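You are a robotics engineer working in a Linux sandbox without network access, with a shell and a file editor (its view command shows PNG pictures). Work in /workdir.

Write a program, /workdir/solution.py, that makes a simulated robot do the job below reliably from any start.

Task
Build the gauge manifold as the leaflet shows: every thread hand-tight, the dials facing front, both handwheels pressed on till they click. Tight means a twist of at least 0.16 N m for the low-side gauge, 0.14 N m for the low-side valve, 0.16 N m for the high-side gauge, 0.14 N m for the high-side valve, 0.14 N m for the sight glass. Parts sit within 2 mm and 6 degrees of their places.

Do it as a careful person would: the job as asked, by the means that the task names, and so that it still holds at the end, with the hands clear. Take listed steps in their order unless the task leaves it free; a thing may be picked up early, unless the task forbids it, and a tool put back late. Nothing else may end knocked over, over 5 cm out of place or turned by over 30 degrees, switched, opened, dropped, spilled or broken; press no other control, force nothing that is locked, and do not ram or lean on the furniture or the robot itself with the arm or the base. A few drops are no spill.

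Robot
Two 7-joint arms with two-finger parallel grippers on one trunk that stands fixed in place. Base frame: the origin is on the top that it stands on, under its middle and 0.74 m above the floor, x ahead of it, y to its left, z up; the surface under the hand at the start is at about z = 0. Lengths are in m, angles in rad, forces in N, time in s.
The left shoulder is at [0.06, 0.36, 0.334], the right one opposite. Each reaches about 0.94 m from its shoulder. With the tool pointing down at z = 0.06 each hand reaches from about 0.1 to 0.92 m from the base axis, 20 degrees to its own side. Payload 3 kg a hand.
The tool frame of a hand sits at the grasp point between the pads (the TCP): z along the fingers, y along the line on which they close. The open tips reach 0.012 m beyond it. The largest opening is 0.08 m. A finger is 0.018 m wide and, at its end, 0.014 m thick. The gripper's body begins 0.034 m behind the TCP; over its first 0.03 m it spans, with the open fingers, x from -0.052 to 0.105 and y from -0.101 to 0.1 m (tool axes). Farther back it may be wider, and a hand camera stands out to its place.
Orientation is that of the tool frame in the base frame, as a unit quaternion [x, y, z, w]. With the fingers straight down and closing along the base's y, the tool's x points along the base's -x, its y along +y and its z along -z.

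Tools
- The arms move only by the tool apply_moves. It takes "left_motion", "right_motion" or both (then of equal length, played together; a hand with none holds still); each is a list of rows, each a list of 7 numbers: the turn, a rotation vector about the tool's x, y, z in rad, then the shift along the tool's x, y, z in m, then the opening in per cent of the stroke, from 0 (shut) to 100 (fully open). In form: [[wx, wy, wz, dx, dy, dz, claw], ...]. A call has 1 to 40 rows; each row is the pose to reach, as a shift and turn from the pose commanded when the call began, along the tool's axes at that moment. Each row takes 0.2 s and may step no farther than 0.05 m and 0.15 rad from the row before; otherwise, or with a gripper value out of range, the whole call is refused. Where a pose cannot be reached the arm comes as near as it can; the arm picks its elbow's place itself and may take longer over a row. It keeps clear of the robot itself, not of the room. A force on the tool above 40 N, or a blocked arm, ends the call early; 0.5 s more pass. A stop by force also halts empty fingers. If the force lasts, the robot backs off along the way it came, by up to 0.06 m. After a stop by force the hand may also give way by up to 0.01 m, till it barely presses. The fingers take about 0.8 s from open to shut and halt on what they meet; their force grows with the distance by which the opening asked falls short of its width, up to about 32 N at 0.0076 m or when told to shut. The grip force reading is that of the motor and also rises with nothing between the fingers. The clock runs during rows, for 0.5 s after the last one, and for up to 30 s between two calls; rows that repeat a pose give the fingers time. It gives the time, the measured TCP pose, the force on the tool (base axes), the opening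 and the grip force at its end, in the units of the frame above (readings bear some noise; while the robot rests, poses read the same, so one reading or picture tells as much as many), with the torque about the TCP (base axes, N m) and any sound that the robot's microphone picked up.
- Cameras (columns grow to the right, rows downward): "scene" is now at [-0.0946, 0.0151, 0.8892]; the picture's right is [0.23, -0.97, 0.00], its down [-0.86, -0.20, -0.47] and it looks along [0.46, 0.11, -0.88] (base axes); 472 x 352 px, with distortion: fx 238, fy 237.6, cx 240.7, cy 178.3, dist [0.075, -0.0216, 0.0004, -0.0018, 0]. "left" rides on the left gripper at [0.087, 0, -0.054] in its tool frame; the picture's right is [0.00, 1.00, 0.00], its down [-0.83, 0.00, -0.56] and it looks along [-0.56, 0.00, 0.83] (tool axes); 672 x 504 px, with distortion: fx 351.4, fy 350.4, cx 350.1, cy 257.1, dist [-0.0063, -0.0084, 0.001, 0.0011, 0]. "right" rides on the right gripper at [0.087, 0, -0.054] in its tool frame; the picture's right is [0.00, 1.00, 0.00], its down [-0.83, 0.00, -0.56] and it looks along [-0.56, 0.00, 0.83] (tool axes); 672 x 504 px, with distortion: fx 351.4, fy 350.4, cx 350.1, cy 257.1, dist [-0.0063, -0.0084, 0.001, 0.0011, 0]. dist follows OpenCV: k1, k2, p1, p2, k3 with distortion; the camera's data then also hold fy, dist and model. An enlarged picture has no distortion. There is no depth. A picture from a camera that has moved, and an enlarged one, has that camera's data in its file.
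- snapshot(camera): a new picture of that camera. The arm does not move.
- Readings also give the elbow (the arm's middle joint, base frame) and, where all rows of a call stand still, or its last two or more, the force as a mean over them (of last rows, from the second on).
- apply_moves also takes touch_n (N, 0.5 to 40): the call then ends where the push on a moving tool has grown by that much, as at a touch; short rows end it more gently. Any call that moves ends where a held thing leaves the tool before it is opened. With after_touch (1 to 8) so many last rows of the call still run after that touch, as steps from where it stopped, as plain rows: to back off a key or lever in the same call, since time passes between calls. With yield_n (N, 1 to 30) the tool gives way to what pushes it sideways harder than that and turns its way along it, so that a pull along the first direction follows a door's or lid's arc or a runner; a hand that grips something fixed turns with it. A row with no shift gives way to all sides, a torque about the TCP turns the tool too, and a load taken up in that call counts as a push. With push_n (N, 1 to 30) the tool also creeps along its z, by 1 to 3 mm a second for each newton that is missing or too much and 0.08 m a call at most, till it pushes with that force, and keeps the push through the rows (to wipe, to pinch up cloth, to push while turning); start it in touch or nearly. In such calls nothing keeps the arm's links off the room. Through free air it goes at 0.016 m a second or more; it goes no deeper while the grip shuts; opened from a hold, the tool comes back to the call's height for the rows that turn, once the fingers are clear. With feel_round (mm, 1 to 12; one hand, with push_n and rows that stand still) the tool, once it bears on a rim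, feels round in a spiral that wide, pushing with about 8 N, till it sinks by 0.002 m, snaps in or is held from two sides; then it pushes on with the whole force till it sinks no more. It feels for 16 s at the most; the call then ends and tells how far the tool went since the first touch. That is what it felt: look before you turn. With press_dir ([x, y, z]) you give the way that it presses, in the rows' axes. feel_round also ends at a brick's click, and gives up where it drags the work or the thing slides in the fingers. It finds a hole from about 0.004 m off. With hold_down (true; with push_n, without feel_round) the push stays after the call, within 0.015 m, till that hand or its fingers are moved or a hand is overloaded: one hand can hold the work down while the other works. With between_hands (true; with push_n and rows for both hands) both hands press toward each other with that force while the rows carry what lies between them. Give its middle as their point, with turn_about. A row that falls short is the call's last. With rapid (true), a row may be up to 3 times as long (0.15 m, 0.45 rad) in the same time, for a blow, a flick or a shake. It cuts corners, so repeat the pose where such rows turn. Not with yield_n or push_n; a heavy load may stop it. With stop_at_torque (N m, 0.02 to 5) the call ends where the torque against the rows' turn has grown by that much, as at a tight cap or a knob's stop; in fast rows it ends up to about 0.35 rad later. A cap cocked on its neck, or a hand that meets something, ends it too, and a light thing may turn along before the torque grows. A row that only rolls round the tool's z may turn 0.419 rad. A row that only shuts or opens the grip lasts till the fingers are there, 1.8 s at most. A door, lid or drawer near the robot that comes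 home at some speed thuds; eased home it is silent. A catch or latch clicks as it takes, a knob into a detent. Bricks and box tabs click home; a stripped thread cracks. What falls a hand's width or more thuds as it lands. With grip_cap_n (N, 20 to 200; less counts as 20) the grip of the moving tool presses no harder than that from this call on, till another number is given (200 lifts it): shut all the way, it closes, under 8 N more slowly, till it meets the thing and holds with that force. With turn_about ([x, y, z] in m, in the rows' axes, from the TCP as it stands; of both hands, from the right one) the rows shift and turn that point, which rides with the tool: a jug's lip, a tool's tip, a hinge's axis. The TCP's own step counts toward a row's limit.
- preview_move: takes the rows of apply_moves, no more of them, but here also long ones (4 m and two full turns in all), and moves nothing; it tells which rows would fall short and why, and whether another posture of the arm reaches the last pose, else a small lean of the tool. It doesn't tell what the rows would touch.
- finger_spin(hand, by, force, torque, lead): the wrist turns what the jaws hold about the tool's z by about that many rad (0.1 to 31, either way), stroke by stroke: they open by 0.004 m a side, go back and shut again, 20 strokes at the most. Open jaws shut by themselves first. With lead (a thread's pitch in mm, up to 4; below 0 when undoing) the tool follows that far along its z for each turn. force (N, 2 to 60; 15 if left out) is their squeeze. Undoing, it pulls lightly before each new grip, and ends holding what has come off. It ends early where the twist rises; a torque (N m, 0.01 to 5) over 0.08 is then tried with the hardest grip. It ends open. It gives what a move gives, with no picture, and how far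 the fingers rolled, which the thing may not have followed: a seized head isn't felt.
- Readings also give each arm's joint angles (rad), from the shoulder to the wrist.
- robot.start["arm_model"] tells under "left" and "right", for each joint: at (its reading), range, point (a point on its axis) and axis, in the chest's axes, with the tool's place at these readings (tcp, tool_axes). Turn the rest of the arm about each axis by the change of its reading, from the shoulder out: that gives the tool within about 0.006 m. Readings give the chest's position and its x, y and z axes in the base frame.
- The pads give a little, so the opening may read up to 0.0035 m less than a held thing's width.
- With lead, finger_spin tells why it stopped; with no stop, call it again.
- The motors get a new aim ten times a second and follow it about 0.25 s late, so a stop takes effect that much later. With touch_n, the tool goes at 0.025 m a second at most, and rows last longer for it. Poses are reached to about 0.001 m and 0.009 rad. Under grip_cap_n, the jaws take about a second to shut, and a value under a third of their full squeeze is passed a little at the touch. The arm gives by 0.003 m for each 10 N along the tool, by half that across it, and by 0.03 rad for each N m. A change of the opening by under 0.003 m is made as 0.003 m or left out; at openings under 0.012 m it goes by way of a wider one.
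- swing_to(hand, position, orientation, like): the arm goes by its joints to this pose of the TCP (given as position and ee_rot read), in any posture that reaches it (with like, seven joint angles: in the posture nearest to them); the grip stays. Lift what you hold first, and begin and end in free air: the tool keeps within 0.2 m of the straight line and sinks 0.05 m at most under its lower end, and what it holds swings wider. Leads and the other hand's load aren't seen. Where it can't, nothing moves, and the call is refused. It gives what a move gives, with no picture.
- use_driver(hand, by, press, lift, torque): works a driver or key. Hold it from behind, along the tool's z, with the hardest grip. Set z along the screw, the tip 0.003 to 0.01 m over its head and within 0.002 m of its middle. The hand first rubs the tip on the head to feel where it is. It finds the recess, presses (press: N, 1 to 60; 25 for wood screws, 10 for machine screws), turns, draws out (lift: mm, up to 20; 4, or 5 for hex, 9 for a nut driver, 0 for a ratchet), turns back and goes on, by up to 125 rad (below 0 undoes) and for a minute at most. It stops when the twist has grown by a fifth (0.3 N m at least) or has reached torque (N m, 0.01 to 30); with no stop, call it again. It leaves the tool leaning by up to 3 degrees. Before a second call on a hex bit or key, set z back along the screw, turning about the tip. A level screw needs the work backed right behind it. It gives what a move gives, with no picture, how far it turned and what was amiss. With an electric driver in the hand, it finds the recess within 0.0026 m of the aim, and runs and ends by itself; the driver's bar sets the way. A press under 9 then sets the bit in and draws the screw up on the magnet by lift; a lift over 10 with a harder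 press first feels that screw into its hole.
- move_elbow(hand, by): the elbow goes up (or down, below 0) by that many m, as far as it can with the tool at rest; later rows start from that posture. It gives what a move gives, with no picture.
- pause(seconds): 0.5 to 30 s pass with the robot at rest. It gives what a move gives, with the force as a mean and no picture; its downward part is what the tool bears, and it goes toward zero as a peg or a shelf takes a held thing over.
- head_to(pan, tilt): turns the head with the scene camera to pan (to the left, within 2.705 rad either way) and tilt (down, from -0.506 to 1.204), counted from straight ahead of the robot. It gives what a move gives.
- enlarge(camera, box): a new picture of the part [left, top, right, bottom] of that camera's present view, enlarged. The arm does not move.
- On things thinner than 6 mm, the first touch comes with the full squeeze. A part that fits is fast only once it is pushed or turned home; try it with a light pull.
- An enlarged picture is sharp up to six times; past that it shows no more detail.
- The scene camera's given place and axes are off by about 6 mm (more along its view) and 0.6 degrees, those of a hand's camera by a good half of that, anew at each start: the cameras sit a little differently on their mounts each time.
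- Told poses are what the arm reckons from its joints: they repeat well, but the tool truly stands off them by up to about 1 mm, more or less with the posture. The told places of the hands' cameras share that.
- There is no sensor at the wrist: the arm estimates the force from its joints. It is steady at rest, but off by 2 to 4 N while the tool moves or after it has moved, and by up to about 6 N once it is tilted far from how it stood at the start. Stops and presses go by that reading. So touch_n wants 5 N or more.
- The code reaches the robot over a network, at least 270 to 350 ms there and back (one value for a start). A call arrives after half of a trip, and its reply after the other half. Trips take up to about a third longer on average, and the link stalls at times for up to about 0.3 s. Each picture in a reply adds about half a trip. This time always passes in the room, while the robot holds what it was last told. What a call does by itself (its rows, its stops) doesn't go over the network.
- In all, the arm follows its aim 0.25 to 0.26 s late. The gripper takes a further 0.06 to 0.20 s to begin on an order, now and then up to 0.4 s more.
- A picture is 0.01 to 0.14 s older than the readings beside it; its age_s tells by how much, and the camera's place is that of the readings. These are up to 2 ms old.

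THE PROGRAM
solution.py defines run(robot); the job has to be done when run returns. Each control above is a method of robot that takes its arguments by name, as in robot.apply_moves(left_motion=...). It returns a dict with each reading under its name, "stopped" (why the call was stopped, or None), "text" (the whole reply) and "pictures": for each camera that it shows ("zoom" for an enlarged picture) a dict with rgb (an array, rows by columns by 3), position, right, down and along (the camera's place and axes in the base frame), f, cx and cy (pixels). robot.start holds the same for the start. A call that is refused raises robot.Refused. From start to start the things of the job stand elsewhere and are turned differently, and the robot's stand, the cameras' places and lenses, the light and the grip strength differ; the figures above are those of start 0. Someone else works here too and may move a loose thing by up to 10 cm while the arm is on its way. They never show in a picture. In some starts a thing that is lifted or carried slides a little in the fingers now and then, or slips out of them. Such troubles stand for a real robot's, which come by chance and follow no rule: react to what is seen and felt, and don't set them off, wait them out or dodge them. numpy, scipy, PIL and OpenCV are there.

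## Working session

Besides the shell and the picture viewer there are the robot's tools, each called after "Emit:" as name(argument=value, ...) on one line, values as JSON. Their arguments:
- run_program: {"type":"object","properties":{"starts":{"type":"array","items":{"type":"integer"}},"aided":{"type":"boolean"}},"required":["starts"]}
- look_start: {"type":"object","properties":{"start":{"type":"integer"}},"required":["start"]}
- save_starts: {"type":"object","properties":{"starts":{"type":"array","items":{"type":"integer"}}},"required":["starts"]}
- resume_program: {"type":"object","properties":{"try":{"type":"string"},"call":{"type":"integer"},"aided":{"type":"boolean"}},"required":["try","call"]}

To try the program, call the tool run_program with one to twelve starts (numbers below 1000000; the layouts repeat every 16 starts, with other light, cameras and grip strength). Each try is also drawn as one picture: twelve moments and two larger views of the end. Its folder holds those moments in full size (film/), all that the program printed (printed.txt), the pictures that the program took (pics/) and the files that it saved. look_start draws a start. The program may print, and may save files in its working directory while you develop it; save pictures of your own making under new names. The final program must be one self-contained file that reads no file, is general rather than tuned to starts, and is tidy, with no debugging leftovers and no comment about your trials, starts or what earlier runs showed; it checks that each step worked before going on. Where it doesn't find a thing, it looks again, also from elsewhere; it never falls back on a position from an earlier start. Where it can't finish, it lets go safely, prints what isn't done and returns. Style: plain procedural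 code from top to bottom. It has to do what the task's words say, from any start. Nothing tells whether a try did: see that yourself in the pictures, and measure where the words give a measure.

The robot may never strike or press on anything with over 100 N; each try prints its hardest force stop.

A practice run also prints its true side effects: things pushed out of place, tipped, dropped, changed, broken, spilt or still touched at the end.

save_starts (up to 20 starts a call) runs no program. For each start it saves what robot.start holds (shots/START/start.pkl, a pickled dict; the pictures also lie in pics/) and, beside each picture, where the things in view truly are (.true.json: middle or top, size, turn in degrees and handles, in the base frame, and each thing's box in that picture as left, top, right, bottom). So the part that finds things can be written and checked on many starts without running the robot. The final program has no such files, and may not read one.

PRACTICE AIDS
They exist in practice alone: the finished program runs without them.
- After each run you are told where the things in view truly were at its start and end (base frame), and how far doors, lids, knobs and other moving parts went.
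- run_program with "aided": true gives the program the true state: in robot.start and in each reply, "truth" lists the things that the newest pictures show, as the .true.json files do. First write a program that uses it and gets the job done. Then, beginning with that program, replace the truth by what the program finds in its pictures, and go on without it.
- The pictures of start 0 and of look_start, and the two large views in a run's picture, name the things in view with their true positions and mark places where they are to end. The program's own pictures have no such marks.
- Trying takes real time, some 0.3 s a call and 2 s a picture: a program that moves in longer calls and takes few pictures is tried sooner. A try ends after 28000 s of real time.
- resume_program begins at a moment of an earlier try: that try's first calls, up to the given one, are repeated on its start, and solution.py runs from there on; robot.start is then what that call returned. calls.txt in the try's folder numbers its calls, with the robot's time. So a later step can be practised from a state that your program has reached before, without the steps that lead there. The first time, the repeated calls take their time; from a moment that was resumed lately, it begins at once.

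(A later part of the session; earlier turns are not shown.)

View /workdir/runs/031_start43/film.png

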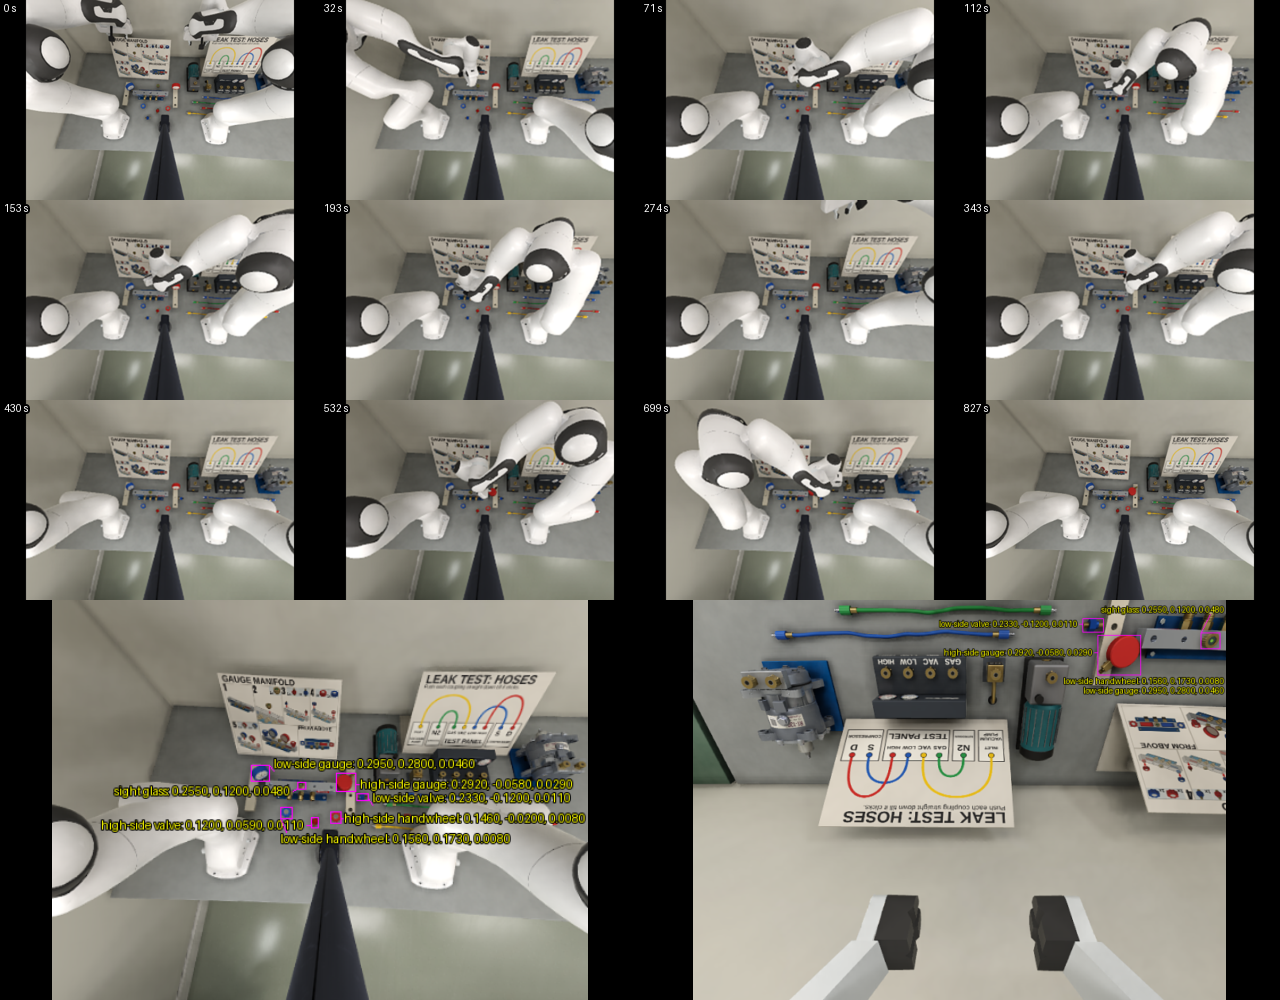

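```bash
cd /workdir && ls && wc -l sol/*.py && cat dev/pr.sh && cat dev/build.sh
```

```text
dev
pics
runs
shots
sol
sol_027
sol_030
solution.py
start0
tmp
  241 sol/a_model.py
  241 sol/b_arm.py
  388 sol/c_vision.py
  153 sol/d_look.py
  235 sol/e_plan.py
  385 sol/f_task.py
 1643 total
#!/bin/bash
# pr.sh RUN : shortened log
d=$(ls -d /workdir/runs/${1}* | tail -1); f=$d/log.txt; [ -f $f ] || f=$d/printed.txt
sed 's/the force on the tool changed by as much as was asked; the/touch/; s/the torque grew by the amount asked; the commanded pose is/torque/; s/it sank and bears again, or is held from two sides; the com/sank/; s/the twist at the wrist rose to the torque asked for/tight/; s/apply_moves //; s/ cpu [0-9.]*//; s/-side//g; s/ \[\] / /; s/  */ /g; s/handwheel/wheel/' $f | cut -c1-${2:-170}
#!/bin/bash
cd /workdir; cat sol/[a-f]_*.py > solution.py
if [ "$1" != final ]; then cat dev/hooks.py >> solution.py; for f in "$@"; do cat dev/$f >> solution.py; done; fi
python -c "import ast;ast.parse(open('solution.py').read())"; wc -l solution.py
```

```bash
cd /workdir && cat sol/a_model.py sol/b_arm.py
```

```text
"""Builds the gauge manifold in the leaflet's order: sight glass, valves, handwheels, gauges.

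Poses are 4 x 4 matrices in the base frame. A part's own z runs from its foot up its axis, and a
gauge's dial faces along its own -x. The bench's frame lies on the table under the manifold's middle.
"""
import itertools

import cv2
import numpy as np
from scipy.ndimage import gaussian_filter, map_coordinates
from scipy.optimize import least_squares
from scipy.sparse.csgraph import dijkstra
from scipy.spatial.transform import Rotation

X, Y, Z = np.eye(3)
PI = np.pi
HANDS = ("left", "right")
inv = np.linalg.inv
norm = np.linalg.norm

# What the program knows: the robot's latest reply, the cameras, the arms, the bench and the parts.
S = {}


class Setback(Exception):
    """A step did not work out; the part is looked at again and the step is planned anew."""


class Refusal(Setback):
    """The robot turned a call down and has not moved."""


# ---------------------------------------------------------------- poses and solids

def frame(position=(0, 0, 0), turn=(0, 0, 0)):
    """Pose(s) from position(s) and rotation vector(s)."""
    position, turn = np.broadcast_arrays(np.array(position, float), np.array(turn, float))
    pose = np.zeros(position.shape[:-1] + (4, 4))
    pose[..., :3, :3] = Rotation.from_rotvec(turn.reshape(-1, 3).copy()).as_matrix().reshape(position.shape + (3,))
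    pose[..., :3, 3] = position
    pose[..., 3, 3] = 1
    return pose


def about(axis, degrees):
    return frame(turn=np.multiply.outer(np.radians(degrees), axis))


def along(axis, length):
    return frame(np.multiply.outer(length, axis))


def apply(pose, points):
    return points @ np.swapaxes(pose[..., :3, :3], -1, -2) + pose[..., None, :3, 3]


def around(point, radius):
    return point + radius * np.vstack([np.eye(3), -np.eye(3)])


def turn_of(pose):
    return Rotation.from_matrix(pose[..., :3, :3]).as_rotvec()


def tilt_of(pose):
    """Degrees between a pose's z and the vertical."""
    return np.degrees(np.arccos(np.clip(pose[..., 2, 2], -1, 1)))


def yaw_of(pose):
    return np.degrees(np.arctan2(pose[1, 0] - pose[0, 1], pose[0, 0] + pose[1, 1]))


def box(x0, x1, y0, y1, z0, z1, paint="", at=np.eye(4)):
    """A solid is (pose, half sizes, corners, whether it is round, paint)."""
    low, high = np.array([x0, y0, z0]), np.array([x1, y1, z1])
    half = (high - low) / 2
    return at @ frame(low + half), half, half * list(itertools.product((-1, 1), repeat=3)), False, paint


def drum(radius, z0, z1, paint="", at=np.eye(4), sides=24):
    half = np.array([radius, radius, (z1 - z0) / 2])
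    angles = np.arange(sides) * 2 * PI / sides
    corners = half * [(np.sin(a), np.cos(a), end) for a in angles for end in (-1, 1)]
    return at @ along(Z, (z0 + z1) / 2), half, corners, True, paint


def placed(pose, solids):
    return [(pose @ solid[0],) + solid[1:] for solid in solids]


def corners_of(solids):
    return np.vstack([apply(solid[0], solid[2]) for solid in solids])


def gap(points, solids):
    """Distance from each point to the nearest solid, up to 0.15 m; below 0 inside one."""
    flat = np.ascontiguousarray(points.reshape(-1, 3).T, np.float32)
    nearest = np.full(flat.shape[1], 0.15, np.float32)
    low, high = flat.min(1, initial=9), flat.max(1, initial=-9)
    for pose, half, _, is_round, _ in solids:
        extent = np.abs(pose[:3, :3]) @ half + 0.15
        if (pose[:3, 3] - extent > high).any() or (pose[:3, 3] + extent < low).any():
            continue
        local = np.abs(np.float32(pose[:3, :3].T) @ (flat - np.float32(pose[:3, 3:])))
        if is_round:
            local = np.stack([np.sqrt(local[0] ** 2 + local[1] ** 2), local[2]])
        out = local - np.float32(half[-len(local):, None])
        distance = np.sqrt((np.maximum(out, 0) ** 2).sum(0)) + np.minimum(out.max(0), 0)
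        np.minimum(nearest, distance, out=nearest)
    return nearest.reshape(points.shape[:-1])


# ---------------------------------------------------------------- the parts, the bench and the robot

DIAL = along(Z, 0.0605) @ about(Y, -90)
# bands: where the pads may bear (from, to, width, cost); rests: how it can lie on the table, the handiest way first;
# sink: how far it drops into its hole; seat: height of its foot when it is home; turns: of its thread;
# head: how it is turned (height of the tool, opening, width, the sweeps of a stroke in degrees, angle between its flats).
KINDS = {
    "glass": dict(
        shape=[drum(0.008, 0, 0.009, "brass"), drum(0.0138, 0.009, 0.022, "brass"),
               drum(0.0083, 0.0212, 0.0214), drum(0.003, 0.0214, 0.0216, "brass")],
        size=0.036, bands=[(0.009, 0.022, 0.028, 0)], sink=0.005, seat=0.037, turns=3.5,
        head=(0.0605, 0.042, 0.028, (180, 120, 60), PI / 3),
        rests=[about(Y, 0), about(Y, 56), about(Y, 103), about(Y, 180)]),
    "valve": dict(
        shape=[drum(0.006, 0, 0.0095, "brass"), drum(0.006, 0.0095, 0.011, "colour"), drum(0.0127, 0.011, 0.024, "colour", sides=6),
               drum(0.0075, 0.024, 0.030, "colour"), drum(0.004, 0.030, 0.042, "brass")],
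        size=0.052, bands=[(0.011, 0.024, 0.024, 0), (0.024, 0.030, 0.015, 1.5), (0, 0.0095, 0.012, 2)],
        sink=0.008, seat=0.035, turns=3.0, head=(0.062, 0.038, 0.024, (180, 120, 60), PI / 3),
        rests=[about(Y, 90), about(Y, 0)]),
    "wheel": dict(
        shape=[drum(0.0184, 0, 0.016, "colour"), drum(0.0095, 0.016, 0.0162)],
        size=0.044, bands=[(0, 0.016, 0.037, 0)], sink=0.010, seat=0.066,
        rests=[about(Y, 0), about(Y, 103), about(Y, 180)]),
    "gauge": dict(
        shape=[drum(0.005, 0, 0.010, "brass"), box(-0.007, 0.007, -0.007, 0.007, 0.010, 0.029, "brass"),
               drum(0.0315, -0.013, 0.013, "colour", DIAL), drum(0.027, 0.013, 0.0132, "", DIAL)],
        size=0.125, bands=[(0.010, 0.029, 0.014, 2)], sink=0.007, seat=0.036, turns=3.0, head=(0.117, 0.08, 0.026, (195,), PI),
        rests=[about(Y, 90), about(Y, -90), about(Y, 0), about(X, 64), about(X, -64)]),
}

TOP = 0.046
STEM_TOP = 0.077
RACK_TOP = 0.016
# In the leaflet's order: kind, colour and the mouth of the part's place in the bench's frame.
PARTS = {
    "sight glass": ("glass", "brass", (0, 0, TOP)),
    "low-side valve": ("valve", "blue", (0, 0.118, TOP)),
    "high-side valve": ("valve", "red", (0, -0.118, TOP)),
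    "low-side handwheel": ("wheel", "blue", (0, 0.118, STEM_TOP)),
    "high-side handwheel": ("wheel", "red", (0, -0.118, STEM_TOP)),
    "low-side gauge": ("gauge", "blue", (0, 0.052, TOP)),
    "high-side gauge": ("gauge", "red", (0, -0.052, TOP)),
}
# Where the racks have holes for each kind of part.
RACK_HOLES = {"gauge": [(0.055, 0.195), (0.055, -0.195)], "valve": [(-0.02, 0.195), (-0.02, -0.195)], "glass": [(-0.08, -0.195)], "wheel": []}

# The flat tops that the cameras are aligned on: rectangles (x0, x1, y0, y1, z) and holes (x, y, z, radius).
TOPS = [(-0.018, 0.018, -0.138, 0.138, TOP), (-0.1, 0.1, 0.177, 0.213, RACK_TOP), (-0.1, 0.1, -0.213, -0.177, RACK_TOP)]
HOLES = ([(0, 0, TOP, 0.0082), (-0.08, -0.195, RACK_TOP, 0.0082)]
         + [(0, side * y, TOP, radius) for side in (-1, 1) for y, radius in ((0.052, 0.0051), (0.118, 0.0062))]
         + [(x, side * 0.195, RACK_TOP, radius) for side in (-1, 1) for x, radius in ((0.055, 0.0051), (-0.02, 0.0062))])

BOARD = box(0, 0.012, -0.212, 0.212, 0, 0.304, "any", about(Y, 29))
MANIFOLD = [box(-0.041, 0.041, -0.099, 0.099, 0, 0.007, "teal"), box(-0.018, 0.018, -0.138, 0.138, 0.006, TOP, "mirror")]
MANIFOLD += [drum(radius, 0.018, length, "brass", frame((0, y, 0.026), -Y * PI / 2))
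             for y in (-0.045, 0, 0.045) for radius, length in ((0.0115, 0.031), (0.0095, 0.05))]
RACKS = [box(x0, x1, y0, y1, 0, z) for x0, x1, y0, y1, z in TOPS[1:]]
# The leak tester beside the racks: pump, nitrogen tap, panel, four hoses and their chart.
TESTER = [box(0.042, 0.265, -0.384, -0.292, 0, 0.009), box(0.047, 0.128, -0.378, -0.298, 0, 0.087),
          box(0.055, 0.124, -0.37, -0.322, 0.08, 0.102, "brass"), drum(0.044, 0.124, 0.265, "any", frame((0, -0.337, 0.051), Y * PI / 2)),
          box(0.035, 0.14, -0.48, -0.423, 0, 0.07, "brass"), box(0.04, 0.17, -0.76, -0.505, 0, 0.12, "any")]
TESTER += [box(x - 0.013, x + 0.013, -0.9, y, 0, 0.017, "any")
           for x, y in ((-0.138, -0.276), (-0.093, -0.386), (-0.048, -0.321), (-0.003, -0.406))]
TESTER += placed(frame((0.187, -0.62, 0)), [BOARD])
ROOM = [box(-2, 2, -2, 2, -1, 0), box(0.385, 2, -2, 2, 0, 2), box(-2, 2, 0.615, 2, 0, 2)]

# The camera's post and the arms' pedestals.
STANDS = [drum(0.048, 0, 0.07), box(-0.12, 0.045, -0.04, 0.04, 0.06, 0.11), drum(0.028, 0.1, 1.0, "", about(Y, -8))]
for side in (-1, 1):
    STANDS += [drum(0.08, 0, 0.14, "", frame((0.06, side * 0.36, 0))), drum(0.065, 0, 0.08, "", frame((-0.01, side * 0.32, 0))),
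               drum(0.065, 0.14, 0.24, "", frame((0.06, side * 0.36, 0))), drum(0.11, 0.24, 0.42, "", frame((0.06, side * 0.36, 0)))]
PARKED = {hand: frame((0.3, side * 0.38, 0.68), Y * PI) for hand, side in zip(HANDS, (1, -1))}
PARKED_ARM = {hand: [box(-0.2, 0.12, -0.12, 0.12, 0.42, 1.1, "", along(Y, pose[1, 3])),
                     box(0.12, 0.38, -0.11, 0.11, 0.66, 1.1, "", along(Y, pose[1, 3]))] for hand, pose in PARKED.items()}

# The hand as balls (x, y, z, radius) in the tool's frame; a finger's y counts from its pad.
FINGER = np.array([(x, y, z, 0.003) for x in (-0.006, 0, 0.006) for y in (0.003, 0.011) for z in (0.009, 0.002, -0.005)]
                  + [(0, 0.013, -0.014, 0.009), (0, 0.018, -0.026, 0.011)])
PALM = np.array([(x, y, -0.043, 0.012) for x in (-0.008, 0.008) for y in np.linspace(-0.092, 0.092, 13)]
                + [(0, y, -0.078, 0.032) for y in np.linspace(-0.076, 0.076, 7)]
                + [(-0.046, y, z, 0.009) for y in (-0.011, 0, 0.011) for z in (-0.052, -0.066, -0.079)]
                + [(0.089, 0, -0.066, 0.025), (0.06, 0, -0.081, 0.012), (0, 0, -0.14, 0.052), (0, 0, -0.185, 0.052)]
                + [(x, y, -0.128, 0.032) for x in (-0.016, 0.016) for y in (-0.07, 0.07)])


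def kind_of(name):
    return KINDS[PARTS[name][0]]


def mouth_of(name):
    return S["bench"] @ frame(PARTS[name][2])


def home_of(name):
    """The part's pose when it is fastened."""
    return S["bench"] @ frame(PARTS[name][2][:2] + (kind_of(name)["seat"],))


def racks(name):
    """The mouths of the racks' holes that take this part."""
    return [S["bench"] @ frame((x, y, RACK_TOP)) for x, y in RACK_HOLES[PARTS[name][0]]]


def things(*left_out):
    """The solids on the table: the bench's fixtures, the leaflet and the parts whose places are known."""
    solids = placed(S["bench"], MANIFOLD + RACKS + TESTER) + placed(S["leaflet"], [BOARD]) + STANDS
    for name, pose in S["at"].items():
        if name not in left_out:
            solids += [solid[:4] + (PARTS[name][1] if solid[4] == "colour" else solid[4],)
                       for solid in placed(pose, kind_of(name)["shape"])]
    return solids


def obstacles(*left_out):
    if "bench" not in S:
        return STANDS + [box(0.3, 2, -2, 2, 0, 0.26)]
    return things(*left_out) + placed(S["bench"], ROOM)


def hand_balls(opening):
    finger = FINGER + [0, opening / 2, 0, 0]
    return np.vstack([finger, finger * [1, -1, 1, 1], PALM])


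def clearance(tools, balls, solids):
    return (gap(apply(tools, balls[:, :3]), solids) - balls[:, 3]).min(-1)


# ---------------------------------------------------------------- the arms

HOVER = along(Z, -0.06)
LIFT = along(Z, 0.07)
ABOVE = along(Z, 0.04)


def call(control, **arguments):
    """Uses one of the robot's controls and keeps its readings."""
    plain = {key: np.asarray(value).tolist() for key, value in arguments.items()}
    try:
        reply = getattr(S["robot"], control)(**plain)
    except S["robot"].Refused as refusal:
        raise Refusal(f"{control} was refused: {refusal}") from None
    S["reply"] = {**S["reply"], **reply}
    S["clicked"] |= any("heard" in line and ("snap" in line or "click" in line) for line in reply["text"].splitlines())
    if S["held"] and "left the tool" in str(reply.get("stopped")):
        S["held"] = None
        raise Setback("it slipped out of the fingers")
    return reply


def tool(hand):
    return frame(S["reply"][hand + "_position"], Rotation.from_quat(S["reply"][hand + "_ee_rot"]).as_rotvec())


def joints(hand):
    return np.array(S["reply"][hand + "_joint angles"])


def width(hand):
    return S["reply"][hand + "_gripper_width"]


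def read_arm(hand):
    model, chest = S["reply"]["arm_model"][hand], np.array(S["reply"]["chest position"])
    axes = np.array(model["axis"]) / norm(model["axis"], axis=1)[:, None]
    low, high = np.array(model["range"]).T
    tcp = frame(model["tcp"] + chest, Rotation.from_matrix(np.transpose(model["tool_axes"])).as_rotvec())
    return dict(at=np.array(model["at"]), low=low, high=high, points=model["point"] + chest, axes=axes, tcp=tcp,
                cross=np.cross(np.eye(3), axes[:, None]))


def forward(hand, angles):
    """For rows of joint angles: the tool's poses, and each joint's axis and a point on it."""
    arm = S["arm"][hand]
    pose = np.tile(np.eye(4), (len(angles), 1, 1))
    axes, points = np.empty((2, len(angles), 7, 3))
    for j, turn in enumerate((angles - arm["at"]).T[:, :, None, None]):
        rotation, cross = pose[:, :3, :3], arm["cross"][j]
        axes[:, j] = rotation @ arm["axes"][j]
        points[:, j] = rotation @ arm["points"][j] + pose[:, :3, 3]
        pose[:, :3, :3] = rotation @ (np.eye(3) + np.sin(turn) * cross + (1 - np.cos(turn)) * (cross @ cross))
        pose[:, :3, 3] = points[:, j] - pose[:, :3, :3] @ arm["points"][j]
    return pose @ arm["tcp"], axes, points


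def solve(hand, goals, angles, steps, ease=0.0):
    """Joint angles for tool poses, eased off the joints' ends, and the room left to them (below 0: not reached)."""
    arm, swivel = S["arm"][hand], angles * np.eye(7)[2]
    for step in range(steps):
        pose, axes, points = forward(hand, angles)
        twist = np.cross(pose[:, :3, :3], goals[:, :3, :3], axis=1).sum(2) / 2
        cosine = ((pose[:, :3, :3] * goals[:, :3, :3]).sum((1, 2)) - 1) / 2
        sine = norm(twist, axis=1) + 1e-9
        error = np.hstack([goals[:, :3, 3] - pose[:, :3, 3], 0.3 * twist * (np.arctan2(sine, cosine) / sine)[:, None]])
        columns = np.concatenate([np.cross(axes, pose[:, None, :3, 3] - points), 0.3 * axes], 2)
        rows = columns.transpose(0, 2, 1)
        pull = np.exp(4 * (arm["low"] - angles)) - np.exp(4 * (angles - arm["high"])) + (swivel - angles) * [0, 0, 0.08, 0, 0.03, 0, 0]
        pull = pull[..., None] * ease * (step < steps - 5)
        change = (columns @ np.linalg.solve(rows @ columns + 1e-4 * np.eye(6), error[..., None] - rows @ pull) + pull)[..., 0]
        angles = np.clip(angles + change / np.maximum(1, 2 * np.abs(change).max(1))[:, None], arm["low"], arm["high"])
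    room = np.minimum(angles - arm["low"], arm["high"] - angles).min(1)
    return angles, np.where(norm(error, axis=1) < 1e-3, room, -1)


def link_clearance(hand, angles, solids):
    """The least distance of elbow, forearm and wrist from the solids and from the other, parked arm."""
    poses, axes, points = forward(hand, angles)
    forearm = axes[:, 4] * np.sign((axes[:, 4] * (points[:, 3] - points[:, 4])).sum(1))[:, None]
    balls = [(points[:, 3] + side * axes[:, 3], 0.07) for side in (-0.055, 0.055)]
    balls += [(points[:, 4] + back * forearm, 0.066) for back in (0, 0.16, 0.24, 0.32)]
    balls += [(points[:, 4] + back * forearm + 0.075 * axes[:, 5], 0.052) for back in (0, 0.07, 0.14)]
    balls += [(points[:, 6] - back * poses[:, :3, 2], 0.055) for back in (0.05, 0.11, 0.15)]
    centres, radii = zip(*balls)
    return (gap(np.stack(centres, 1), solids + PARKED_ARM[other(hand)]) - radii).min(1)


def other(hand):
    return HANDS[1 - HANDS.index(hand)]


def postures(hand, chains, solids):
    """For each chain of tool poses: the posture at its last pose, and a cost (infinite if it can't be followed)."""
    arm = S["arm"][hand]
    offset = chains[:, 0, :3, 3] - 0.21 * chains[:, 0, :3, 2] - arm["points"][0]
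    heading = np.arctan2(offset[:, 1], offset[:, 0]) * arm["axes"][0, 2]
    seeds = np.array([[-0.8 * swivel, 0.3, swivel, 2.2, 0, 1, (arm["low"][6] + arm["high"][6]) / 2 + roll]
                      for swivel in (-1.1, 0, 1.1) for roll in (-1.9, 0, 1.9)])
    angles = (seeds + heading[:, None, None] * np.eye(7)[0]).reshape(-1, 7)
    room, space = np.ones((2, len(angles)))
    for k in range(chains.shape[1]):
        live = room > 0.1
        goals = np.repeat(chains[:, k], len(seeds), 0)[live]
        angles[live], left = solve(hand, goals, angles[live], 9 if k else 30, 0.15 if k else 0.6)
        room[live] = np.minimum(room[live], left)
        space[live] = np.minimum(space[live], link_clearance(hand, angles[live], solids))
    cost = (4 * np.maximum(0.45 - room, 0) + 25 * np.maximum(0.06 - space, 0) + np.maximum(0.7 - angles[:, 3], 0)
            + 3 * np.maximum(0.55 - forward(hand, angles)[2][:, 3, 2], 0) + 0.1 * np.abs(angles[:, [2, 4]]).sum(1)
            + 0.06 * norm(angles - joints(hand), axis=1))
    cost = np.where((room > 0.1) & (space > 0.02), cost, np.inf).reshape(-1, len(seeds))
    return angles.reshape(-1, len(seeds), 7)[np.arange(len(chains)), cost.argmin(1)], cost.min(1)


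def find_route(hand, goal, balls, solids, whim):
    """Postures from the present one to the goal between which the arm can swing without touching anything; or None."""
    arm, dice, ends = S["arm"][hand], S["dice"], np.array([joints(hand), goal])
    end_poses = forward(hand, ends)[0]

    def gaps(angles):
        poses = forward(hand, angles)[0]
        return poses, np.c_[link_clearance(hand, angles, solids), clearance(poses, balls, solids + PARKED_ARM[other(hand)])]

    def squeeze(angles):
        """Up to 0 where the arm keeps a good distance from everything, 1 where it is as near as it ever may be."""
        poses, free = gaps(angles)
        away = norm(poses[:, None, :3, 3] - end_poses[:, :3, 3], axis=2)
        wanted = np.minimum(0.028, (end_gaps - 0.002 + 0.15 * away[..., None]).min(1))
        return ((wanted - free) / (0.6 * np.maximum(wanted, 0) + 0.001)).max(1)

    end_gaps = gaps(ends)[1]
    shifts = np.vstack([np.outer([0.08, 0.08, 0.16, 0.16, 0.28, 0.28], Z), dice.uniform((-0.08, -0.2, 0), (0.22, 0.2, 0.28), (60, 3))])
    near_ends = solve(hand, frame(shifts) @ np.tile(end_poses, (33, 1, 1)), np.tile(ends, (33, 1)), 20, 0.2)[0]
    midway = near_ends[::2] + dice.uniform(0.2, 0.8, (33, 1)) * (near_ends[1::2] - near_ends[::2])
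    aloft = forward(hand, midway)[0]
    aloft[:, :3, 3] = np.clip(aloft[:, :3, 3], dice.uniform((0.25, -0.3, 0.25), (0.4, -0.1, 0.45), (33, 3)), (0.45, 0.4, 0.7))
    stops = np.vstack([near_ends, midway + dice.normal(0, 0.25, (33, 7)), solve(hand, aloft, midway, 20, 0.4)[0]])
    stops = np.clip(stops, arm["low"] + 0.1, arm["high"] - 0.1)
    stops = np.vstack([ends, stops[squeeze(stops) < 0]])
    lengths = norm(stops[:, None] - stops, axis=2) + 0.3 + whim * dice.random((len(stops),) * 2)
    lengths += 5 * forward(hand, stops)[0][:, 2, 3] * bool(S["held"])
    checked = set()
    for _ in range(600):
        way, route = dijkstra(lengths, indices=1, return_predecessors=True)[1], [0]
        if way[0] < 0:
            break
        while route[-1] != 1:
            route.append(way[route[-1]])
        legs = set(zip(route[1:], route)) - checked
        if not legs:
            return stops[route]
        for a, b in legs:
            pinch = squeeze(np.linspace(stops[a], stops[b], int(np.abs(stops[a] - stops[b]).max() / 0.05) + 3)).max()
            lengths[a, b] += np.inf if pinch > 1 else 3 * max(pinch, 0)
        checked |= legs
    return None


def swing(hand, start, goal, halvings=2):
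    """Swings from one posture to the next, in shorter swings where the tool's way would bulge or sag; tells whether it could."""
    poses = forward(hand, np.linspace(start, goal, 11))[0]
    way, middle = poses[:, :3, 3], (start + goal) / 2
    if np.abs(goal - start).max() < 0.01:
        return True
    if norm(way - np.linspace(way[0], way[-1], 11), axis=1).max() > 0.1 or way[:, 2].min() < way[[0, -1], 2].min() - 0.03:
        return swing(hand, start, middle, halvings) and swing(hand, middle, goal, halvings)
    try:
        reply = call("swing_to", hand=hand, position=way[-1], orientation=Rotation.from_matrix(poses[-1, :3, :3]).as_quat(), like=goal)
    except Refusal:
        return halvings > 0 and swing(hand, start, middle, halvings - 1) and swing(hand, middle, goal, halvings - 1)
    if reply["stopped"] or norm(tool(hand)[:3, 3] - way[-1]) > 0.01:
        raise Setback(f"the {hand} arm's swing fell short: {reply['stopped']}")
    return True


def back_off(hand, balls):
    """Takes the hand out of a tight spot by the roomiest way: best an empty one along its fingers and a full one upward."""
    for _ in range(3):
        here = tool(hand)
        if clearance(here, balls, obstacles()) > 0.012:
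            return
        slanted = about(Z, np.arange(0, 360, 45))[:, None] @ about(Y, [45, 90])
        ways = np.vstack([Z if S["held"] else -here[:3, 2], Z, slanted[..., :3, 2].reshape(-1, 3)])
        rooms = np.minimum(clearance(frame(np.linspace(0.1, 1, 10)[:, None, None] * 0.06 * ways) @ here, balls, obstacles()), 0.02)
        best = np.argmax(rooms.mean(0) + rooms.min(0) + 0.005 * (np.arange(len(ways)) == 0))
        move(hand, frame(0.06 * ways[best]) @ here, touch_n=12)
    if clearance(tool(hand), balls, obstacles()) < 0.003:
        raise Setback(f"the {hand} hand is hemmed in")


def travel(hand, goal):
    """Takes the hand, with what it holds, through free air to a posture."""
    balls, held = hand_balls(width(hand)), S["held"]
    if held:
        points = apply(held["pose"], corners_of(kind_of(held["name"])["shape"])[::5])
        balls = np.vstack([balls, np.c_[points, np.full(len(points), 0.003)]])
    back_off(hand, balls)
    for whim in (0, 2, 5, 10):
        route = find_route(hand, goal, balls, obstacles(), whim)
        if route is not None:
            S["parked"].discard(hand)
            if all(swing(hand, start, end) for start, end in zip(route, route[1:])):
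                return
    raise Setback(f"the {hand} arm found no way to its goal")


def park(hand):
    if hand not in S["parked"]:
        travel(hand, postures(hand, PARKED[hand][None, None], [])[0][0])
        S["parked"].add(hand)


def play(hand, steps, **options):
    """Plays rows of (turn, shift) with the opening as it was last asked."""
    rows = [list(step) + [100 * S["opening"][hand] / 0.08] for step in steps]
    return call("apply_moves", **{hand + "_motion": rows}, **options)


def set_opening(hand, opening):
    S["opening"][hand] = min(opening, 0.08)
    play(hand, np.zeros((1, 6)))


def move(hand, goal, **options):
    """Moves the tool in a straight line; tells whether it got there."""
    change = inv(tool(hand)) @ goal
    step = np.r_[turn_of(change), change[:3, 3]]
    count = min(int(max(norm(step[:3]) / 0.1, norm(step[3:]) / 0.015)) + 1, 40)
    play(hand, np.linspace(0, step, count + 1)[1:], **options)
    miss = inv(goal) @ tool(hand)
    return norm(miss[:3, 3]) < 0.003 and norm(turn_of(miss)) < 0.05


def roll(hand, angle, pace=0.35, **options):
    """Rolls the tool round its own z; returns how far it went."""
    before, count = tool(hand), int(abs(angle) / pace) + 1
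    play(hand, np.linspace(0, [0, 0, angle, 0, 0, 0], count + 1)[1:], **options)
    gone = np.radians(yaw_of(inv(before) @ tool(hand)))
    return (gone - angle / 2 + PI) % (2 * PI) - PI + angle / 2
```

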